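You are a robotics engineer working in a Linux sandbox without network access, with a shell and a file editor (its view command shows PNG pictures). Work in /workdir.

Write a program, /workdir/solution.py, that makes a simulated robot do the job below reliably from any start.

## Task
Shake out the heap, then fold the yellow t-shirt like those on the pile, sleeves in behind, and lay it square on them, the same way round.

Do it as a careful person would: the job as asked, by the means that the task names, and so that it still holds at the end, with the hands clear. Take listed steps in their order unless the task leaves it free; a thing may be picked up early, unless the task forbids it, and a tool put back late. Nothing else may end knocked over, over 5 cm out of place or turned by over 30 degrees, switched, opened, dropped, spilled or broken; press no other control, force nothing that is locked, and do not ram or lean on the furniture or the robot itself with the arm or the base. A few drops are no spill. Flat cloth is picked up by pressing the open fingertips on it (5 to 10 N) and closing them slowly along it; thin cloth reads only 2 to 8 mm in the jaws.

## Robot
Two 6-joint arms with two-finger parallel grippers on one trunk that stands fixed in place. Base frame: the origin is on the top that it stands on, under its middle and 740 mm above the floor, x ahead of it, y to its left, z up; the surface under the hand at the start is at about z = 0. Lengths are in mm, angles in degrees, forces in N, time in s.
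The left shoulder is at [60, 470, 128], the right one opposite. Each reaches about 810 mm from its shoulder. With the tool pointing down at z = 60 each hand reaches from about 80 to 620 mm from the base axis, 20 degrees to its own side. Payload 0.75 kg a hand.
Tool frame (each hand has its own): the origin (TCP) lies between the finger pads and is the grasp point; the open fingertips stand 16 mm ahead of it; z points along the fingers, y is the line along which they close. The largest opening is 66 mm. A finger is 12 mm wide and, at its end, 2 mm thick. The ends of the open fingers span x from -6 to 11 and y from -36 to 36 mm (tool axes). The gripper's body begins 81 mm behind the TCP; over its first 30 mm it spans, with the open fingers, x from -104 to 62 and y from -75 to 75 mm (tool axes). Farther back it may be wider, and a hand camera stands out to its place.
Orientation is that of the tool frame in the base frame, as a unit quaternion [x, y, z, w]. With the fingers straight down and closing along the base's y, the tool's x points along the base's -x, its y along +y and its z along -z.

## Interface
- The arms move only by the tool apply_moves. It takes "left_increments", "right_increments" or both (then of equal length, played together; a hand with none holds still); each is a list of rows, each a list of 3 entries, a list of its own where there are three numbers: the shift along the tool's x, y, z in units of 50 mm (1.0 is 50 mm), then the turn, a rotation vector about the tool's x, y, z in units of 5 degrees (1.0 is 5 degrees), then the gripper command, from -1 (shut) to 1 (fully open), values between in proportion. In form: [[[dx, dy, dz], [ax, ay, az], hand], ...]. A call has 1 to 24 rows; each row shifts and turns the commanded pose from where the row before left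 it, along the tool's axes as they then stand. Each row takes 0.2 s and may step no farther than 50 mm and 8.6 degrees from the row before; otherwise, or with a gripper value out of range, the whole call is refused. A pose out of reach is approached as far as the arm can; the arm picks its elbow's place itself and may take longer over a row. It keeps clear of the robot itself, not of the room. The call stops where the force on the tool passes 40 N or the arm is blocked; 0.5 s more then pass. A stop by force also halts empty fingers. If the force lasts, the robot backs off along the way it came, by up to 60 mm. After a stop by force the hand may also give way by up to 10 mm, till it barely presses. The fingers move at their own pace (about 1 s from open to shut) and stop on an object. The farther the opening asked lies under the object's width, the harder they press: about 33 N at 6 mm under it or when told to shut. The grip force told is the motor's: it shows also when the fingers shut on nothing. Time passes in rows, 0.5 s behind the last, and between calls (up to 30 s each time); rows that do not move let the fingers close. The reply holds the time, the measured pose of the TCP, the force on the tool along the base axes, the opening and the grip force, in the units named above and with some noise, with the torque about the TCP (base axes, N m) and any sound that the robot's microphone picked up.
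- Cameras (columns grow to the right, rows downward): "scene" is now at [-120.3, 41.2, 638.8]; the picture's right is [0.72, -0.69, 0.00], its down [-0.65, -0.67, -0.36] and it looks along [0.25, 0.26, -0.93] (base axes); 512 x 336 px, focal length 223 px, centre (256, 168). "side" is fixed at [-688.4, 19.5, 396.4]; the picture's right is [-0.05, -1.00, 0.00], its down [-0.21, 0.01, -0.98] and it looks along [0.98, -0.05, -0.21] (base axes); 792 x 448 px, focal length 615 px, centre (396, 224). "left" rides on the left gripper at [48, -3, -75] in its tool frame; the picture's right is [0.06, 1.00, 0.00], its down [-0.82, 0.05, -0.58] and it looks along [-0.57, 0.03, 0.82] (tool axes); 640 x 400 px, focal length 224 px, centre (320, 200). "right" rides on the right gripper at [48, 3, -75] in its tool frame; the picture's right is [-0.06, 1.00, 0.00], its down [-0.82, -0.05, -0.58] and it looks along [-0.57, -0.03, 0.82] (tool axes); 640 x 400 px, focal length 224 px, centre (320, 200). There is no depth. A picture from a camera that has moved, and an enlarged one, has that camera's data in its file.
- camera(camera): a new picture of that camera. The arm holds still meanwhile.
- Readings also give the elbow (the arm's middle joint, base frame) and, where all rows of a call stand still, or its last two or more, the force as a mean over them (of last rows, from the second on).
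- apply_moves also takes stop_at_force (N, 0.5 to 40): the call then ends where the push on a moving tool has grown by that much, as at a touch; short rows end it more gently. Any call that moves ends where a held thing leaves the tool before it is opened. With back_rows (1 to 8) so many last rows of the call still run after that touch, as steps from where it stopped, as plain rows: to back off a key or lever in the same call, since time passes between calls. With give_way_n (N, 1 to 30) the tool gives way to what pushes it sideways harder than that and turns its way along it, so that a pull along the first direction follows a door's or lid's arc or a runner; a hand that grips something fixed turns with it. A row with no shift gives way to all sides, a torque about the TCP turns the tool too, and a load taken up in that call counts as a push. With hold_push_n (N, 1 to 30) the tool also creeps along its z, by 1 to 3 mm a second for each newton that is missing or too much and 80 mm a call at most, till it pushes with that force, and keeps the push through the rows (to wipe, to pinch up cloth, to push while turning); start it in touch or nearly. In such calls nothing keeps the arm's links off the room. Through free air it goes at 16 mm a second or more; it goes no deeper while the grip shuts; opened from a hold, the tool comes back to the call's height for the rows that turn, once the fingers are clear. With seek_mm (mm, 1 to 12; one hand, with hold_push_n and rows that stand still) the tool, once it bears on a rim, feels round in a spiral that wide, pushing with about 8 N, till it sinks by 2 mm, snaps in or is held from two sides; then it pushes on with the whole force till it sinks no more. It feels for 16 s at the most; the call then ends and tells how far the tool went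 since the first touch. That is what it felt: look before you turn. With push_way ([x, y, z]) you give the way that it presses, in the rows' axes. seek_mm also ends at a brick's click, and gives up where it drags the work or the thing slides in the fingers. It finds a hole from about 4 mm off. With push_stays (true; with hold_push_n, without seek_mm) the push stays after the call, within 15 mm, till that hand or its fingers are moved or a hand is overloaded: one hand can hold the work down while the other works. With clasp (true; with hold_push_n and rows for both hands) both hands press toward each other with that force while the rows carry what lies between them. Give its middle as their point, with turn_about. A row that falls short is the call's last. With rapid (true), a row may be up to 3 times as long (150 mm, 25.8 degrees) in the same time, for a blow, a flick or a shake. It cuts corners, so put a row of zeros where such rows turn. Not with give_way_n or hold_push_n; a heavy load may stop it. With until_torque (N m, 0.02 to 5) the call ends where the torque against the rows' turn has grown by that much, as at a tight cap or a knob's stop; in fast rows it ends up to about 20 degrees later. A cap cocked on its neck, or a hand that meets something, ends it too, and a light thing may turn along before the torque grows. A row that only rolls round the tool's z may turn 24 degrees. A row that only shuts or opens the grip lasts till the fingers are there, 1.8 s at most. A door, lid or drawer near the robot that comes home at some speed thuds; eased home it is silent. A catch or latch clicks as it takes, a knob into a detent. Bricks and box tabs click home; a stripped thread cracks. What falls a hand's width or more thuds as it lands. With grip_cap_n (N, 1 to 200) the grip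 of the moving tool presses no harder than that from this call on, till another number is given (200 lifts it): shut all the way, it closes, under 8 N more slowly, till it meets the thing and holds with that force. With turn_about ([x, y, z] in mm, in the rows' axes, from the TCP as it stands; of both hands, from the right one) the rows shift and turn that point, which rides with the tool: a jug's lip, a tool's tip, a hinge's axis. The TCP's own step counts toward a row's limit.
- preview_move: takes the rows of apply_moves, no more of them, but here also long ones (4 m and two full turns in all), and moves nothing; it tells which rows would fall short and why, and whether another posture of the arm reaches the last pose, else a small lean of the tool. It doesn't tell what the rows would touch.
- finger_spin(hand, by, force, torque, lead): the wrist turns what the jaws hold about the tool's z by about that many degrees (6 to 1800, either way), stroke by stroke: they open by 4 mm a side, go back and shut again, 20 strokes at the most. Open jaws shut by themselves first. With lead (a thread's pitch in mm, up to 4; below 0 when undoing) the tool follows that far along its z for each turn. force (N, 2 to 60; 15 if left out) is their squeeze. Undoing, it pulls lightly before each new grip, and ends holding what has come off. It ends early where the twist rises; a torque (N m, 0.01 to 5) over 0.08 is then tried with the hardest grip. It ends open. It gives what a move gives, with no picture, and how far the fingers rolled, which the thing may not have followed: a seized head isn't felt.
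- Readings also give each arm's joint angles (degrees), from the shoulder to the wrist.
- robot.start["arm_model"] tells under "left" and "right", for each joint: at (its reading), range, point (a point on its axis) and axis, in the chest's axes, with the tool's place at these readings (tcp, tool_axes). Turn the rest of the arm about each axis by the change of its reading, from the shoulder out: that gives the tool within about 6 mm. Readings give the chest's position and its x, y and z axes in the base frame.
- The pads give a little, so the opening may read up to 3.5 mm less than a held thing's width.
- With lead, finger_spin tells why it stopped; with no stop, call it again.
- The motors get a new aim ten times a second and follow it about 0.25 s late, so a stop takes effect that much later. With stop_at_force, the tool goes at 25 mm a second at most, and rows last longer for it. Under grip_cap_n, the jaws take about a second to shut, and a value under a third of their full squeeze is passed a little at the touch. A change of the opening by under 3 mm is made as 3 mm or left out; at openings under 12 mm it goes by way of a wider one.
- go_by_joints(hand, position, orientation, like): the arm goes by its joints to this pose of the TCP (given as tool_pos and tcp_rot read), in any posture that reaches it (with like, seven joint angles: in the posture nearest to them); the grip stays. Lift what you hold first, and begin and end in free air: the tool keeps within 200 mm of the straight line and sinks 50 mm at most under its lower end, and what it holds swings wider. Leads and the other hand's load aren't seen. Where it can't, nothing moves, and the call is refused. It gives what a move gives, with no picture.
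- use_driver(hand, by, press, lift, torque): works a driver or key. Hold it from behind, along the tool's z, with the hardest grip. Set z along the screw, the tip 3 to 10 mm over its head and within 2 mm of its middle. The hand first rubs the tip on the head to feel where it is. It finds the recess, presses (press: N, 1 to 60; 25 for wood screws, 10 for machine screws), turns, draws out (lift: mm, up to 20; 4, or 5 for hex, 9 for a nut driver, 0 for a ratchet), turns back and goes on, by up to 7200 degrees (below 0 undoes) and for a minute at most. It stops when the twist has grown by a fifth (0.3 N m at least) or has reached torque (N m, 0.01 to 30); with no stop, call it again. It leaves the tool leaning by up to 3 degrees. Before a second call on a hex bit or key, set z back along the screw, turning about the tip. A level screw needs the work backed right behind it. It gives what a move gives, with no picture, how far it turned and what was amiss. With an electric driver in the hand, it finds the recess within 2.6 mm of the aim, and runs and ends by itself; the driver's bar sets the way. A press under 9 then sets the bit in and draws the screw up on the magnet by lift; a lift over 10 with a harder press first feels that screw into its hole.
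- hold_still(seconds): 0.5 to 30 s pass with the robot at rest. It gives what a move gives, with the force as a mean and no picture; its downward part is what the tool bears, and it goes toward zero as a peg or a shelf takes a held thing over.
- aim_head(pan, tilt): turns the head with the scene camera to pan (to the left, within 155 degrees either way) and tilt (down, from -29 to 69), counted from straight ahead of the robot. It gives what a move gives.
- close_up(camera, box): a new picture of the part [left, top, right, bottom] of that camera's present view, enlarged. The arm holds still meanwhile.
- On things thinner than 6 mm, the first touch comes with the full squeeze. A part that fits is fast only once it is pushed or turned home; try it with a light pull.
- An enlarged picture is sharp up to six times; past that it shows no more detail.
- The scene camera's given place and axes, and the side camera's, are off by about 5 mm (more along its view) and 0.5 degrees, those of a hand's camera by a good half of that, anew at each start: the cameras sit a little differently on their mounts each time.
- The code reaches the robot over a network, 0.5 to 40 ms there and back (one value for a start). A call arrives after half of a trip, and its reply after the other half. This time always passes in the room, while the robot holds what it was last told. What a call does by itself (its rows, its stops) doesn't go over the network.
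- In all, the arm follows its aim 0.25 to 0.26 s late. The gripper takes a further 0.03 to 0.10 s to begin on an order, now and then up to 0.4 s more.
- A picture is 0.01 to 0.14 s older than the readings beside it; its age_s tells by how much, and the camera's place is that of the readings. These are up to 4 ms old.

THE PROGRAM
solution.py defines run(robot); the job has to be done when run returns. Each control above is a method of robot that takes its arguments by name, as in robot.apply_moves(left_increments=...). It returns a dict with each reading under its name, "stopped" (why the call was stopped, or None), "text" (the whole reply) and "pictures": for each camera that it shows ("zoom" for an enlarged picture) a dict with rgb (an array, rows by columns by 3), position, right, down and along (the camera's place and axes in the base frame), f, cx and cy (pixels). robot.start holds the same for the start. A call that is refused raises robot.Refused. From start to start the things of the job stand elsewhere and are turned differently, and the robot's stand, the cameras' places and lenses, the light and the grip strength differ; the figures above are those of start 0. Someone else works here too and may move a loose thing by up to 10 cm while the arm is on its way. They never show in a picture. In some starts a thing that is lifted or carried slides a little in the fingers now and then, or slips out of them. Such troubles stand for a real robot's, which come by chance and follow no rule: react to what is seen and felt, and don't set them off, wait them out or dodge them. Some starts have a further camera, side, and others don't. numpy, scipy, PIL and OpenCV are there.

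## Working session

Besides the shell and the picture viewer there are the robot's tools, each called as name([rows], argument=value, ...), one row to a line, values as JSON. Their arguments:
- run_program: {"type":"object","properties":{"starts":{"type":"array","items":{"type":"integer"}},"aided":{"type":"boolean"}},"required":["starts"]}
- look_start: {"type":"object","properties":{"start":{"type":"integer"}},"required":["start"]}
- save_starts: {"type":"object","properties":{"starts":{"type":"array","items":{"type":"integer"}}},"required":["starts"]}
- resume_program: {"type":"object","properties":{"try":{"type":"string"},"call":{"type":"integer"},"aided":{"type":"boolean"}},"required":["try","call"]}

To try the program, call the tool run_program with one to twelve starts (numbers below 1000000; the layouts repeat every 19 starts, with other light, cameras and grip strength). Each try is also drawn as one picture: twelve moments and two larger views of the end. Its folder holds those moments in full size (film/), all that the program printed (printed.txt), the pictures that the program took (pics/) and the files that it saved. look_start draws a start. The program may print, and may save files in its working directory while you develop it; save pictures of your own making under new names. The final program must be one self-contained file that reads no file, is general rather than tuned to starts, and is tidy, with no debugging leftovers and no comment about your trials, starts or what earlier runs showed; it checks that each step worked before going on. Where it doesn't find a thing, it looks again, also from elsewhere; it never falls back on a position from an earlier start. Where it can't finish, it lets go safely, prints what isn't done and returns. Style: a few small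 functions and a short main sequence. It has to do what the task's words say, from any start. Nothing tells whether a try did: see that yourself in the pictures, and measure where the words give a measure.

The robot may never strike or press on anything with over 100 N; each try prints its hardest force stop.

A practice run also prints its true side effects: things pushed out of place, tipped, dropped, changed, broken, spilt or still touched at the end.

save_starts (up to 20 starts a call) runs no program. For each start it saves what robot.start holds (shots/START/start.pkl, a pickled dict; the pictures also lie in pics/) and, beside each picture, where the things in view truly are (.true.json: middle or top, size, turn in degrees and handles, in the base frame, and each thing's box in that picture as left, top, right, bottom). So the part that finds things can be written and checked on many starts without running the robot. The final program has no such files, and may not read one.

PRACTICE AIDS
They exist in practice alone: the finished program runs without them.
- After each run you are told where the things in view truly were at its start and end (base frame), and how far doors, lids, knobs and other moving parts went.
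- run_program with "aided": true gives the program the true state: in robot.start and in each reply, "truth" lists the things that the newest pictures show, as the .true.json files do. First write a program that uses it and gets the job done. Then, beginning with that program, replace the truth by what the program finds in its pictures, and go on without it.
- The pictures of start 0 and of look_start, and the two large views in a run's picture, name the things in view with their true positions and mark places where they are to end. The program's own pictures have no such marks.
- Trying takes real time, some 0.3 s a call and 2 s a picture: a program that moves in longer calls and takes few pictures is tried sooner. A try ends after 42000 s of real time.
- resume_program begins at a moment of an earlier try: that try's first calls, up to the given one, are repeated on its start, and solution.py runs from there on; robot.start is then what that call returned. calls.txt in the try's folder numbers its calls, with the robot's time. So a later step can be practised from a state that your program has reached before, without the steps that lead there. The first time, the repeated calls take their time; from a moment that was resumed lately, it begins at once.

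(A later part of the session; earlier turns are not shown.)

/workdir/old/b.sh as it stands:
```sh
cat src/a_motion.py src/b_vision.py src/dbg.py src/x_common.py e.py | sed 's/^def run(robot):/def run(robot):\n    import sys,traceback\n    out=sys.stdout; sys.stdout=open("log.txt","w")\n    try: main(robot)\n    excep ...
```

```bash
cd /workdir && cat b.sh && wc -l src/*.py && cat src/a_motion.py
```

```text
cat src/a_motion.py src/b_vision.py src/c_hands.py src/d_task.py > final.py; cat final.py src/dbg.py e.py > solution.py
  284 src/a_motion.py
  226 src/b_vision.py
   86 src/c_hands.py
  305 src/d_task.py
   78 src/dbg.py
  979 total
"""Shakes out a heaped t-shirt, folds it with the sleeves in behind, and lays it on the pile.

The shirt is regrasped until it hangs by its hem, and is laid out face up. It is then lifted along its right fold line
and laid down in a loop that turns both sides under. Last, it is lifted across its middle and drawn onto the pile.
Lengths are in mm and angles in degrees, in the base frame.
"""
import math
import re
from collections import namedtuple

import cv2
import numpy as np
from scipy import ndimage
from scipy.spatial.transform import Rotation

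ATTEMPTS, TIME_FOR_ATTEMPTS = 7, 750.0
HANDS = ("left", "right")
OTHER = {"left": "right", "right": "left"}
OPEN, SHUT = 1.0, -1.0
PLAIN_ROW, RAPID_ROW = (49.5, 8.5), (146.0, 25.0)
UP = np.array([0.0, 0.0, 1.0])
PARK = {"left": np.array([350.0, 440.0, 215.0]), "right": np.array([330.0, -400.0, 185.0])}
FAR_AHEAD = np.array([1500.0, 140.0])
SHOULDER = {"left": np.array([60.0, 470.0, 128.0]), "right": np.array([60.0, -470.0, 128.0])}
UPPER_ARM, FOREARM, WRIST_TO_TIP, TCP_TO_TIP = 305.9, 300.0, 216.0, 16.0
# Balls round the gripper: x, y, z in tool axes from the fingertips, and radius.
GRIPPER = np.array([[-5, 0, -55, 28], [-8, 48, -108, 30], [-8, -48, -108, 30], [-60, 0, -122, 22], [-97, 0, -118, 26],
                    [45, 0, -93, 16], [-10, 0, -160, 36], [0, 0, -216, 45]], float)
# Bounds of the free room over the table.
SIDE_WALL, BACK_WALL, SHELF_FRONT, SHELF_UNDERSIDE, RIGHT_FOOT_EDGE = 572.0, 675.0, 370.0, 640.0, -368.0

# The plan view of the table: its cell size, the height it is drawn at, and the place of each cell.
CELL, CLOTH_LEVEL = 2.0, 4.0
GRID = np.stack(np.meshgrid(np.arange(740, -80, -CELL), np.arange(620, -560, -CELL), indexing="ij"), -1)
# The parts of the table, as x and y ranges, that the plan is put together from.
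TILES = [((-80, 700), (-560, 620)), ((200, 680), (-380, 20)), ((-80, 260), (-380, 20)), ((-20, 260), (-20, 380)),
         ((230, 680), (-20, 420))]
# The places, along and across the pile from its middle, at which it is drawn.
PILE_S = PILE_T = np.arange(-200, 201, CELL)

# The flat shirt, as (distance from the hem, distance from the centre line); its hem corners and cuffs, and where they point.
HALF_PATTERN = np.array([(0, 175), (288, 179), (285, 212), (375, 259), (450, 148), (488, 62), (478, 0)], float)
PATTERN = np.vstack([HALF_PATTERN, HALF_PATTERN[-2::-1] * [1, -1]])
CORNERS = np.array([[(0, 175), (-0.7, 0.7)], [(0, -175), (-0.7, -0.7)], [(350, 246), (0, 1)], [(350, -246), (0, -1)]])
FOLDED_LENGTH, FOLDED_WIDTH = 244.0, 215.0
# The sides are folded in a little farther than that, as they spread again when the shirt is lifted.
STRIP_WIDTH = 194.0

INSET = 25
OVER_PILE = ((125, 208), (70, 214), (25, 196), (-25, 158), (-78, 96), (-95, 66))
Corner = namedtuple("Corner", "place way free")
Spot = namedtuple("Spot", "place inward")


class Mishap(Exception):
    """A step did not work."""


def unit(v):
    v = np.asarray(v, float)
    return v / max(np.linalg.norm(v), 1e-9)


def heading(v):
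    return math.degrees(math.atan2(v[1], v[0]))


def toward(angle):
    return np.array([math.cos(math.radians(angle)), math.sin(math.radians(angle))])


def wrap(angle, period=360.0):
    return (angle + period / 2) % period - period / 2


def at(xy, z):
    return np.array([xy[0], xy[1], z], float)


def tool_axes(yaw, lean=0.0):
    """Fingers down, then leaning toward the heading `yaw`; they close across that heading."""
    return Rotation.from_euler("ZY", [yaw, 180.0 - lean], degrees=True).as_matrix()


def turned(axes, about, angle):
    return Rotation.from_rotvec(unit(about) * angle, degrees=True).as_matrix() @ axes


def outward(hand, point):
    return heading(np.asarray(point)[:2] - SHOULDER[hand][:2])


def possible(hand, tip, axes, other=None):
    """For each of several tool axes: whether the arm reaches the tip with them, clear of the room and the mast."""
    wrist = tip - WRIST_TO_TIP * axes[:, :, 2]
    w = wrist - SHOULDER[hand]
    far = np.linalg.norm(w, axis=1)
    good = (far > 150) & (far < UPPER_ARM + FOREARM - 10)
    far = np.clip(far, 150, UPPER_ARM + FOREARM - 10)
    waist, rise = np.arctan2(w[:, 1], w[:, 0]), np.arctan2(w[:, 2], np.hypot(w[:, 0], w[:, 1]))
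    shoulder = math.radians(78.75) - rise - np.arccos((UPPER_ARM**2 + far**2 - FOREARM**2) / (2 * UPPER_ARM * far))
    slope = rise - np.arccos((FOREARM**2 + far**2 - UPPER_ARM**2) / (2 * FOREARM * far))
    forearm = np.stack([np.cos(slope) * np.cos(waist), np.cos(slope) * np.sin(waist), np.sin(slope)], 1)
    across = np.stack([-np.sin(waist), np.cos(waist), 0 * waist], 1)
    m = np.stack([np.cross(across, forearm), across, forearm], 1) @ axes
    twist = wrap(np.arctan2(m[:, 1, 2], m[:, 0, 2]), math.pi)
    bend = np.degrees(np.arctan2(m[:, 0, 2] * np.cos(twist) + m[:, 1, 2] * np.sin(twist), m[:, 2, 2]))
    good &= (shoulder < math.radians(68)) & (abs(twist) < 1.3) & (bend > -100) & (bend < 120) & (np.hypot(w[:, 0], w[:, 1]) > 110)
    good &= SHOULDER[hand][1] - (20 - 300 * np.sin(shoulder)) * np.sin(waist) + 50 * abs(np.cos(waist)) < SIDE_WALL
    balls = [(tip + axes @ ball[:3], ball[3]) for ball in GRIPPER]
    if other is not None and np.linalg.norm(other[0] - tip) < 330:
        theirs = other[0] + GRIPPER[:, :3] @ other[1].T
        for centre, radius in balls:
            good &= (np.linalg.norm(centre[:, None] - theirs, axis=2) > radius + GRIPPER[:, 3] + 12).all(1)
    balls += [(wrist - back * forearm, 35) for back in (50, 100, 150, 200)]
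    for centre, radius in balls:
        x, y, z = centre.T
        good &= (z > radius + 8 + min(tip[2], 0)) & (x + radius < BACK_WALL) & (y + radius < SIDE_WALL)
        good &= (x + radius < SHELF_FRONT) | (z + radius < SHELF_UNDERSIDE)
        good &= np.hypot(x + 0.15 * (z - 70), y) > radius + np.where(z < 125, 48, 35)
    return good


TILTS = Rotation.from_rotvec([at(toward(way) * tilt, 0) for tilt in range(0, 112, 3)
                              for way in np.linspace(0, 360, min(1 + 2 * tilt, 48), endpoint=False)], degrees=True).as_matrix()


def within_reach(hand, tip, axes, other=None):
    """The tool axes, tilted as little as the arm needs to bring the fingertips there."""
    for tilts in np.split(TILTS, [1, 250]):
        good = possible(hand, tip, axes @ tilts, other)
        if good.any():
            return axes @ tilts[np.argmax(good)]
    return axes


def postures(poses):
    """The hands' (tip, axes), tilted as far as needed; the right hand makes room for the left."""
    found = {}
    for hand in sorted(poses):
        tip, axes = poses[hand]
        found[hand] = tip, within_reach(hand, tip, axes, found.get("left"))
    return found


def increment(start, end):
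    """The shift of the TCP and the turn from one (tip, axes) to another, in the first one's axes."""
    shift = end[0] - start[0] - TCP_TO_TIP * (end[1] - start[1])[:, 2]
    return start[1].T @ shift, Rotation.from_matrix(start[1].T @ end[1]).as_rotvec(degrees=True)


def steps(start, end, limit):
    """Even steps of the hands from one set of poses to another, none longer than `limit` (mm, degrees)."""
    moves = {h: increment(start[h], end[h]) for h in end}
    count = max(1, math.ceil(np.max(np.linalg.norm(list(moves.values()), axis=2) / limit)))
    return [{h: (start[h][0] + (end[h][0] - start[h][0]) * part,
                 start[h][1] @ Rotation.from_rotvec(moves[h][1] * part, degrees=True).as_matrix()) for h in end}
            for part in np.arange(1, count + 1) / count]


def natural(tips, lean=0.0):
    """Tool axes that face away from each hand's shoulder."""
    return {hand: tool_axes(outward(hand, tip), lean) for hand, tip in tips.items()}


def pair(middle, angle, z, span):
    """Places for both hands, the left one toward `angle` from their middle."""
    half = toward(angle) * span / 2
    return {"left": at(middle + half, z), "right": at(middle - half, z)}


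class Arms:
    """Collects a path for the fingertips of both hands, in the base frame, and runs it."""

    def __init__(self, robot):
        self.robot = robot
        self.reply = robot.start
        self.grip = {h: OPEN if self.width(h) > 20 else SHUT for h in HANDS}
        self.aim = {h: self.pose(h) for h in HANDS}
        self.commanded = dict(self.aim)
        self.axes = {h: self.aim[h][1] for h in HANDS}
        self.path, self.adrift = [], True

    def pose(self, hand):
        axes = Rotation.from_quat(self.reply[hand + "_tcp_rot"]).as_matrix()
        return self.reply[hand + "_tool_pos"] + TCP_TO_TIP * axes[:, 2], axes

    def tip(self, hand):
        return self.pose(hand)[0]

    def span(self):
        return np.linalg.norm(self.tip("left") - self.tip("right"))

    def width(self, hand):
        return self.reply[hand + "_width"]

    def push(self, hand):
        return self.reply[hand + "_wrist_force"][2]

    def holding(self):
        return [h for h in HANDS if self.grip[h] == SHUT and self.width(h) > 0.6]

    def park(self):
        """Clears the table. After a stop the commanded poses are known only roughly, so they are set anew there."""
        self.reach(PARK).run()
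        for hand, axes in natural(PARK).items() if self.adrift else ():
            self.reply = self.robot.go_by_joints(hand=hand, position=(PARK[hand] - TCP_TO_TIP * axes[:, 2]).tolist(),
                                                 orientation=Rotation.from_matrix(axes).as_quat().tolist())
            self.aim[hand] = self.commanded[hand] = self.pose(hand) if self.reply["stopped"] else (PARK[hand], axes)
        self.adrift = False

    def to(self, tips, axes=None, step=45.0):
        """Adds a straight leg of `step` mm a row. The hands keep their wished axes where they can."""
        self.axes.update(axes or {})
        limit = PLAIN_ROW if step < 50 else RAPID_ROW
        goals = postures({h: (np.array(p, float), self.axes[h]) for h, p in tips.items()})
        for poses in steps(self.aim, goals, (step, 0.93 * limit[1])):
            for part in steps(self.aim, postures(poses), limit):
                self.add(part)
        return self

    def reach(self, tips, lean=0.0):
        return self.to(tips, natural(tips, lean))

    def by(self, hands, shift, step=45.0):
        return self.to({h: self.aim[h][0] + shift for h in hands}, step=step)

    def carry(self, tips, axes=None):
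        """Goes there in short legs, each aimed beyond its end by as much as the soft arms then trail."""
        start = {h: self.tip(h) for h in tips}
        count = math.ceil(max(np.linalg.norm(tips[h] - start[h]) for h in tips) / 36)
        for part in np.arange(1, count + 1) / count:
            lag = {h: np.clip(self.aim[h][0] - self.tip(h), -15, (15, 15, 45)) for h in tips}
            self.to({h: start[h] + part * (tips[h] - start[h]) + lag[h] for h in tips}, axes, 40).run()

    def nudge(self, shifts):
        """Adds one short row without any turn."""
        return self.add({h: (self.aim[h][0] + shift, self.aim[h][1]) for h, shift in shifts.items()})

    def add(self, poses):
        if poses:
            self.path.append((poses, dict(self.grip)))
        self.aim = {**self.aim, **poses}
        return self

    def run(self):
        """Runs the path. It goes on after a row that fell short, or where the fingers let go of a fold that they only brushed."""
        path, self.path = self.path, []
        held = {h for h in self.holding() if self.width(h) < 20 and all(grip[h] == SHUT for _, grip in path)}
        trouble, breaks = None, 0
        while path and not trouble:
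            trouble, done = self.send(path[:24])
            path = path[done:]
            if path and done < 24:
                breaks += 1
                trouble = trouble or ("the way is out of reach" if breaks > 12 else None)
                path[:1] = [(poses, path[0][1]) for poses in steps(self.commanded, path[0][0], PLAIN_ROW)]
            if not held <= set(self.holding()):
                trouble = "the shirt slipped out of the fingers"
        self.aim = dict(self.commanded)
        if trouble:
            self.axes = {h: self.aim[h][1] for h in HANDS}
            raise Mishap(trouble)

    def send(self, path):
        """Runs one call; gives what stopped it, if anything, and the number of rows done."""
        rows, rapid, passed = {h: [] for poses, _ in path for h in poses}, False, []
        for poses, grip in path:
            for hand in rows:
                start, end = self.commanded[hand], poses.get(hand, self.commanded[hand])
                shift, spin = increment(start, end)
                rows[hand].append([(shift / 50).tolist(), (spin / 5).tolist(), grip[hand]])
                rapid |= np.linalg.norm(shift) > PLAIN_ROW[0] + 0.4 or np.linalg.norm(spin) > PLAIN_ROW[1] + 0.05
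                self.commanded[hand] = end
            passed.append(dict(self.commanded))
        self.reply = self.robot.apply_moves(rapid=bool(rapid), **{h + "_increments": rows[h] for h in rows})
        stopped = self.reply["stopped"]
        row = re.search(r"row (\d+).*left the tool", stopped) if stopped else re.search(r"out of reach.*?row (\d+)", self.reply["text"])
        if row:
            self.commanded = passed[int(row[1]) - 1]
        for hand in rows:
            if stopped or hand + " hand out of reach" in self.reply["text"]:
                self.commanded[hand], self.adrift = self.pose(hand), True
        return (None, int(row[1])) if row else (stopped, len(path))
```

```bash
cd /workdir && cat src/c_hands.py
```

```text
def pinch_axes(hand, spot, least_lean=0):
    """Tool axes that put both fingertips on the table, closing across the spot's inward way as nearly as the arm can."""
    yaw = outward(hand, spot.place)
    most_lean = np.clip((np.linalg.norm(spot.place - SHOULDER[hand][:2]) - 400) / 4.5, least_lean + 10, 55)
    choices = sorted(((twist, lean) for twist in range(-80, 91, 10) for lean in range(least_lean or -20, int(most_lean) + 1, 5)),
                     key=lambda choice: 3 * abs(choice[0]) + abs(choice[1]))
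    axes = np.array([tool_axes(yaw + wrap(heading(spot.inward) + twist - yaw, 180.0), lean) for twist, lean in choices])
    good = possible(hand, at(spot.place, -10), axes) & possible(hand, at(spot.place, 70), axes)
    return axes[np.argmax(good)] if good.any() else None


def stiffness(arms, hand):
    """How much harder the soft arm presses for each millimetre that it aims lower."""
    return 950.0 / np.linalg.norm((arms.tip(hand) - SHOULDER[hand])[:2])


def depth_for(arms, hand, push):
    """How much lower to aim so as to press with `push` newtons."""
    return np.clip((push - arms.push(hand)) / stiffness(arms, hand), -6, 12) + (2.5 if arms.push(hand) < 5.5 else 0)


def touch_down(arms, places, axes, level=1.0):
    """Lowers the fingertips onto what lies at the places."""
    for height in (70, 27, 9, 0):
        arms.to({h: at(place, level + height) for h, place in places.items()}, axes)
    arms.run()
    for _ in range(2):
        arms.nudge({h: -UP * depth_for(arms, h, 7.0) for h in places if arms.push(h) < 5.5}).run()


def shut(arms, hands):
    """Shuts the fingers. Should they jam on the table, the hands rise a little and go on shutting."""
    arms.grip.update({h: SHUT for h in hands})
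    for rises in ((-1.1, 1.1, -1.1, 1.1, -1.1), (1.5, -1.1, 1.1, -1.1, 1.1)):
        for rise in rises:
            arms.nudge({h: UP * rise for h in hands})
        try:
            return arms.run()
        except Mishap:
            continue


def pinch(arms, spots, opening=0.2, least_lean=0, level=1.0):
    """Presses the open fingertips on the cloth and closes them along it; a hand that misses tries farther in."""
    for push in (10.5, 13.0, 15.0):
        axes = {h: pinch_axes(h, spot, least_lean) for h, spot in spots.items()}
        if any(found is None for found in axes.values()):
            raise Mishap("the place to pinch is out of reach")
        arms.grip.update({h: opening for h in spots})
        touch_down(arms, {h: spot.place for h, spot in spots.items()}, axes, level)
        arms.nudge({h: -UP * depth_for(arms, h, push) for h in spots})
        shut(arms, spots)
        spots = {h: Spot(place + 12 * inward, inward) for h, (place, inward) in spots.items() if arms.width(h) < 1.2}
        if not spots:
            return
    raise Mishap("the fingers did not catch the cloth")


def release(arms, hands, opening=0.0):
    """Opens the fingers and draws them off the cloth."""
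    arms.grip.update({h: opening for h in hands})
    for back in (1.1, 1.1, 1.1, 4, 20):
        arms.nudge({h: -back * arms.aim[h][1][:, 2] for h in hands})
    return arms.by(hands, 45 * UP)


def shake(arms, hands, stroke=65.0):
    for _ in range(2):
        arms.by(hands, -stroke * UP, step=140).by(hands, stroke * UP, step=140)
    return arms


def put_down(arms):
    """Lays down whatever is held, on the free part of the table, and clears the hands."""
    for careful in (True, True, False):
        try:
            held = [h for h in arms.holding() if arms.tip(h)[2] > 60]
            if held and careful:
                hand, other = held[0], OTHER[held[0]]
                release(arms, [other]).reach({other: PARK[other]}).run()
                arms.by([hand], 100 * UP).reach({hand: (220, 80, 540)}, 30).reach({hand: (500, 100, 35)}).run()
            return release(arms, HANDS, OPEN).park()
        except (Mishap, arms.robot.Refused):
            continue
```

```bash
cd /workdir && cat src/d_task.py
```

```text
def calibrate(arms, eyes):
    """Touches the bare table with both hands and shifts the camera so that it sees them where they are read."""
    arms.park()
    eyes.look()
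    cloth = GRID[eyes.cloth]
    for x in (450, 500, 400, 300, 200):
        spots = {"left": Spot(np.array([x, 200.0]), toward(-90)), "right": Spot(np.array([x, 20.0]), toward(90))}
        if all((np.linalg.norm(cloth - spot.place, axis=1) > 70).all() for spot in spots.values()):
            break
    else:
        return
    arms.grip.update({h: SHUT for h in HANDS})
    touch_down(arms, {h: spots[h].place for h in HANDS}, {h: pinch_axes(h, spots[h], 25) for h in HANDS})
    errors = []
    for hand in HANDS:
        tip, axes = arms.pose(hand)
        tip = at(tip + 2.5 * axes[:, 0], 0)
        seen = fingertip_in(eyes.close_up(tip[0] + [-90, 90], tip[1] + [-80, 80]), tip, axes)
        if seen is not None and np.linalg.norm(tip - seen) < 28:
            errors.append(tip - seen)
    if errors:
        eyes.offset = eyes.offset + np.mean(errors, axis=0)
    arms.by(HANDS, 80 * UP)


def survey(arms, eyes):
    """Clears the view and looks at the table, from other sides too if the pile or the shirt does not show."""
    arms.park()
    for pan in (0, -20, 20, 0):
        if pan != eyes.pan:
            eyes.turn_to(pan)
        eyes.look()
        if (eyes.find_pile() or eyes.pile) and blobs(eyes.cloth & ~eyes.pile_area):
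            break
    return GRID[eyes.shirt()]


def farthest_corner(points, origin):
    """The spot at the corner farthest from `origin` that the left hand can pinch."""
    rest = points
    while len(rest):
        corner = rest[np.argmax(np.linalg.norm(rest - origin, axis=1))]
        spot = spot_at(points, corner)
        if pinch_axes("left", spot) is not None:
            return spot
        rest = rest[np.linalg.norm(rest - corner, axis=1) > 90]
    raise Mishap("the shirt lies out of reach")


def pick_up(arms, eyes):
    """Takes the shirt in the left hand: a heap by its top, anything flatter by the corner nearest the robot."""
    points = survey(arms, eyes)
    if np.linalg.norm(points - points.mean(0), axis=1).max() < 170:
        arms.grip["left"] = OPEN
        arms.reach({"left": at(eyes.raised(points.mean(0), 60.0), 175)}).by(["left"], -110 * UP).run()
        shut(arms, ["left"])
        if arms.holding():
            return
        release(arms, ["left"]).by(["left"], 70 * UP)
        points = survey(arms, eyes)
    pinch(arms, {"left": farthest_corner(points, FAR_AHEAD)}, 0.5)


def take_by_ends(arms, eyes):
    """Shakes the shirt from the left hand and trails it out, until it hangs at full length; the right takes its far end."""
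    end = np.array([540.0, 400.0])
    for _ in range(4):
        arms.by(["left"], 90 * UP).reach({"left": (200, 90, 630), "right": PARK["right"]}, 30)
        shake(arms, ["left"]).reach({"left": (140, 30, 540)}, 30).reach({"left": at(end, 35)}).run()
        eyes.look()
        points = GRID[eyes.shirt()]
        spot = farthest_corner(points, end)
        if np.linalg.norm(spot.place - end) > 445 and pinch_axes("right", spot) is not None:
            return pinch(arms, {"right": spot}, 0.4)
        release(arms, ["left"], 0.6)
        pinch(arms, {"left": spot}, 0.4)
    raise Mishap("the shirt does not hang out to its length")


def drape(arms):
    """Spreads the shirt between the hands, shakes it and draws it away from the robot over the table."""
    span = arms.span() + 8
    z, start, angle, end = (445, (160, 75), 78, (600, 140)) if span > 400 else (510, (150, 115), 90, (625, 120))
    arms.by(HANDS, 60 * UP).reach(pair((270, 130), 90, z, span))
    shake(arms, HANDS).reach(pair(start, angle, z - 5, span))
    arms.reach(pair(np.add(end, (-80, 10)), 90, 35, span)).to(pair(end, 90, 30, span)).run()


def next_hold(arms, eyes):
    """The spots of the draped shirt that the hands should change to: none if they have its hem, None if no change helps."""
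    eyes.look()
    cloth = eyes.shirt()
    points, tips = GRID[cloth], {h: arms.tip(h)[:2] + (10, 0) for h in HANDS}
    overlap, corners = fit_draped(cloth, tips["left"], tips["right"])
    if overlap < 0.86:
        return None
    hem, cuffs = sorted(corners[:2], key=lambda c: -c.place[1]), sorted(corners[2:], key=lambda c: c.free)
    on_hem, on_cuff = ([h for h in HANDS if any(np.linalg.norm(c.place - tips[h]) < 85 for c in kind)] for kind in (hem, cuffs))
    if len(on_hem) == 2:
        wanted = {}
    elif hem[0].free and hem[1].free:
        wanted = dict(zip(HANDS, hem))
    elif len(on_cuff) == 1 and cuffs[1].free:
        wanted = {OTHER[on_cuff[0]]: cuffs[1]}
    elif on_hem:
        wanted = {OTHER[on_hem[0]]: max(hem, key=lambda c: np.linalg.norm(c.place - tips[on_hem[0]]))}
    else:
        return None
    spots = {h: corner_near(points, corner.place, corner.way) for h, corner in wanted.items()}
    return spots if all(pinch_axes(h, spot) is not None for h, spot in spots.items()) else None


def take_by_hem(arms, eyes):
    """From any hold with both hands, changes the hold until each hand has a corner of the hem."""
    for _ in range(7):
        drape(arms)
        spots = next_hold(arms, eyes)
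        if spots is None:
            release(arms, HANDS, 0.3).reach({"right": PARK["right"]})
            pinch(arms, {"left": farthest_corner(GRID[eyes.shirt()], FAR_AHEAD)}, 0.4)
            take_by_ends(arms, eyes)
            continue
        if spots:
            pinch(release(arms, spots, 0.3), spots)
        if len(spots) != 1 and 250 < arms.span() < 370:
            return
    raise Mishap("the hem was not found")


def lay_out(arms):
    """Hangs the shirt by its hem and lays it flat, the collar away from the robot."""
    span = np.clip(arms.span() + 10, 310, 345)
    arms.by(HANDS, 60 * UP).reach(pair((340, 120), 90, 520, span), 50).reach(pair((610, 120), 90, 515, span), 90).run()
    arms.reach(pair((160, 126), 90, 35, span)).to(pair((100, 126), 90, 10, span)).run()
    release(arms, HANDS)


def body_of(points):
    """The outline of the laid-out shirt along its centre line, and that line's t."""
    rough = Outline(points, 0.0)
    stations = rough.near + np.arange(30, 251, 20)
    middles = [rough.edges(s).mean() for s in stations]
    shape = Outline(points, math.degrees(math.atan(np.polyfit(stations, middles, 1)[0])))
    return shape, np.median([shape.edges(shape.near + s).mean() for s in range(30, 251, 20)])


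def collar_of(shape, centre):
    """The t of the collar's middle, and by how much the far edge differs from the pattern's there."""
    ts = np.arange(-112.0, 113.0, 8.0)
    neckline = np.interp(abs(ts), HALF_PATTERN[:3:-1, 1], HALF_PATTERN[:3:-1, 0])
    fits = []
    for middle in centre + np.arange(-30.0, 31.0, 2.0):
        gaps = [shape.s[abs(shape.t - middle - t) < 3].max(initial=0) for t in ts] - neckline
        fits.append((abs(gaps - np.polyval(np.polyfit(ts, gaps, 1), ts)).mean(), middle))
    return min(fits)[::-1]


def lies_flat(shape, centre):
    widths = [np.ptp(shape.edges(shape.near + s)) for s in range(50, 231, 20)]
    collar, misfit = collar_of(shape, centre)
    return (322 < min(widths) and max(widths) < 385 and 455 < np.ptp(shape.ends(centre - 100)) < 505
            and abs(collar - centre) < 17 and misfit < 3.5)


def print_offset(eyes, shape, centre):
    """How far the chest print lies off the centre line; None if it does not show."""
    marks = GRID[ink(eyes.plan, eyes.shirt()) > 0.12]
    s, t = marks @ shape.along - shape.near, marks @ shape.across - centre
    inked = np.histogram2d(s, t, bins=(10, 6), range=((240, 400), (-48, 48)))[0] > 1
    if inked.mean() < 0.3:
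        return None
    return abs(np.percentile(t[(s > 235) & (s < 400) & (abs(t) < 75)], [15, 85]).mean())


def lay_face_up(arms, eyes):
    """Shakes the shirt out and lays it down until it is smooth and face up. Gives its outline and centre line.

    The cuff that the left hand starts from decides which face comes up."""
    pick_up(arms, eyes)
    for _ in range(4):
        take_by_ends(arms, eyes)
        take_by_hem(arms, eyes)
        lay_out(arms)
        points = survey(arms, eyes)
        shape, centre = body_of(points)
        offset = print_offset(eyes, shape, centre)
        face_up = offset is not None
        if face_up and offset < 15 and lies_flat(shape, centre):
            return shape, centre
        pinch(arms, {"left": farthest_corner(points, (200, -1500 if face_up else 1500))}, 0.4)
    raise Mishap("the shirt does not lie flat and face up")


def fold_sides_under(arms, eyes, shape, centre):
    """Lifts the shirt along its right fold line, so that this side hangs behind, and lays it over its own left side."""
    shoulder, hem = collar_of(shape, centre)[0] - 96, centre - 100
    pinch(arms, {"left": Spot(shape.place(shape.ends(shoulder)[1] - 18, shoulder), -shape.along),
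                 "right": Spot(shape.place(shape.ends(hem)[0] + 13, hem), shape.along)})
    span, sweep = arms.span() + 6, np.array([247.0, 175.0])

    def line(ys, z):
        near = 615 - span
        return {"left": (near + math.sqrt(span**2 - (ys[0] - ys[1])**2), 15 + ys[0], z), "right": (near, 15 + ys[1], z + 8)}

    for tolerance in (12, 14, 18):
        arms.by(HANDS, 60 * UP).to(line(sweep - (243, 175), 385)).to(line(sweep, 205), step=30).run()
        arms.to(line((122, 112), 155), step=30).to(line((72, 72), 85), step=30).to(line((0, 0), 10), step=25).run()
        eyes.look()
        excess = np.ptp(Outline(GRID[eyes.shirt()], 0.0).edges(428)) - STRIP_WIDTH
        if abs(excess) < tolerance:
            return release(arms, HANDS, -0.3)
        sweep = sweep - np.clip(2 * excess, (-45, -20), 45)
    raise Mishap("the sides did not fold to the pile's width")


def fold_onto_pile(arms, eyes):
    """Lifts the strip across its middle, its ends still on the table, and draws it onto the pile, the collar half on top."""
    strip = Outline(survey(arms, eyes))
    widths = [np.ptp(strip.edges(s)) for s in np.linspace(strip.near + 25, strip.far - 60, 14)]
    if not (465 < strip.length < 520 and 160 < min(widths) and max(widths) < 225):
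        raise Mishap("the sides are not folded neatly")
    if eyes.pile is None:
        raise Mishap("the pile is not to be seen")
    fold = (strip.near + strip.far) / 2 - 7
    right, left = strip.edges(fold)
    pinch(arms, {"left": Spot(strip.place(fold + 2, left - INSET), -strip.across),
                 "right": Spot(strip.place(fold - 2, right + INSET), strip.across)}, OPEN, least_lean=20, level=4.0)
    span, tilt = arms.span() + 6, (arms.tip("left") - arms.tip("right"))[2] / 2

    def line(middle, angle, z):
        tips = pair(middle, angle + 90, z, span)
        return {"left": tips["left"] + tilt * UP, "right": tips["right"] - tilt * UP}

    for shift, z in ((25, 72), (120, 172), (165, 172), (-100, 160)):
        arms.to(line(strip.place(fold + shift, (right + left) / 2), strip.angle, z), step=35)
    pile, angle = eyes.pile_for_arms()
    way = toward(angle)
    arms.to(line(pile + 170 * way + 220 * toward(90 + min(angle, 0)), (strip.angle + angle) / 2, 172), step=35)
    arms.to(line(pile + 170 * way - 15 * toward(angle + 90), angle, 168), step=35).run()
    clear_of_mast = {"left": turned(tool_axes(angle - 90), at(toward(130), 0), 35), "right": tool_axes(angle + 90, 5)}
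    for shift, z in OVER_PILE:
        arms.carry(line(pile + shift * way, angle, z), clear_of_mast)
    release(arms, HANDS, -0.1).by(HANDS, np.array([60.0, 0.0, 100.0]))


def fault_on_pile(arms, eyes):
    """What is amiss with the shirt as it lies on the pile, or None."""
    arms.park()
    eyes.look()
    if len(blobs(eyes.cloth)) != 1:
        return "the shirt did not stay on the pile"
    cloth = eyes.on_pile(blobs(eyes.cloth)[0]) > 0.5
    (near, far), (right, left) = PILE_S[cloth.any(1)][[0, -1]], PILE_T[cloth.any(0)][[0, -1]]
    # The flanks that face the camera add to the outline.
    if max(-near - 15, far) > FOLDED_LENGTH / 2 + 24 or max(-right, left - 8) > FOLDED_WIDTH / 2 + 24:
        return "the shirt stands out beyond the pile's edges"
    neck, clearness = collar_seam(eyes.on_pile(ink(eyes.plan, eyes.cloth)))
    if clearness < 0.016 or abs(neck[1] + 2) > 23:
        return "the collar does not show in the middle"
    return None


def take_back(arms, eyes):
    """If the shirt is on the pile, lifts it off by its top layers, with the fingertips above the shirts beneath it."""
    eyes.look()
    if eyes.pile is None or len(blobs(eyes.cloth)) != 1:
        return
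    pile, angle = eyes.pile_for_arms()
    spot = Spot(pile + 50 * toward(angle), toward(angle + 90))
    axes = {"right": pinch_axes("right", spot)}
    for z in (54, 47, 40, 33):
        arms.grip["right"] = 0.4
        arms.to({"right": at(spot.place, 120)}, axes).run()
        arms.carry({"right": at(spot.place, z)})
        shut(arms, ["right"])
        arms.by(["right"], 30 * UP).run()
        if arms.holding():
            arms.reach({"right": at(pile + 150 * toward(angle), 480)}, 30).run()
            break
    put_down(arms)


def run(robot):
    arms, eyes = Arms(robot), Eyes(robot)
    folded = False
    for attempt in range(ATTEMPTS):
        try:
            if attempt == 0:
                calibrate(arms, eyes)
            if folded:
                take_back(arms, eyes)
            folded = False
            fold_sides_under(arms, eyes, *lay_face_up(arms, eyes))
            folded = True
            fold_onto_pile(arms, eyes)
            fault = fault_on_pile(arms, eyes)
        except (Mishap, robot.Refused) as mishap:
            fault = str(mishap)
            put_down(arms)
        if fault is None or arms.reply["time"] > TIME_FOR_ATTEMPTS:
            break
        print(f"This attempt failed: {fault}.")
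    print("The shirt lies folded on the pile." if fault is None else f"Not done, it is not neatly folded on the pile: {fault}.")
```

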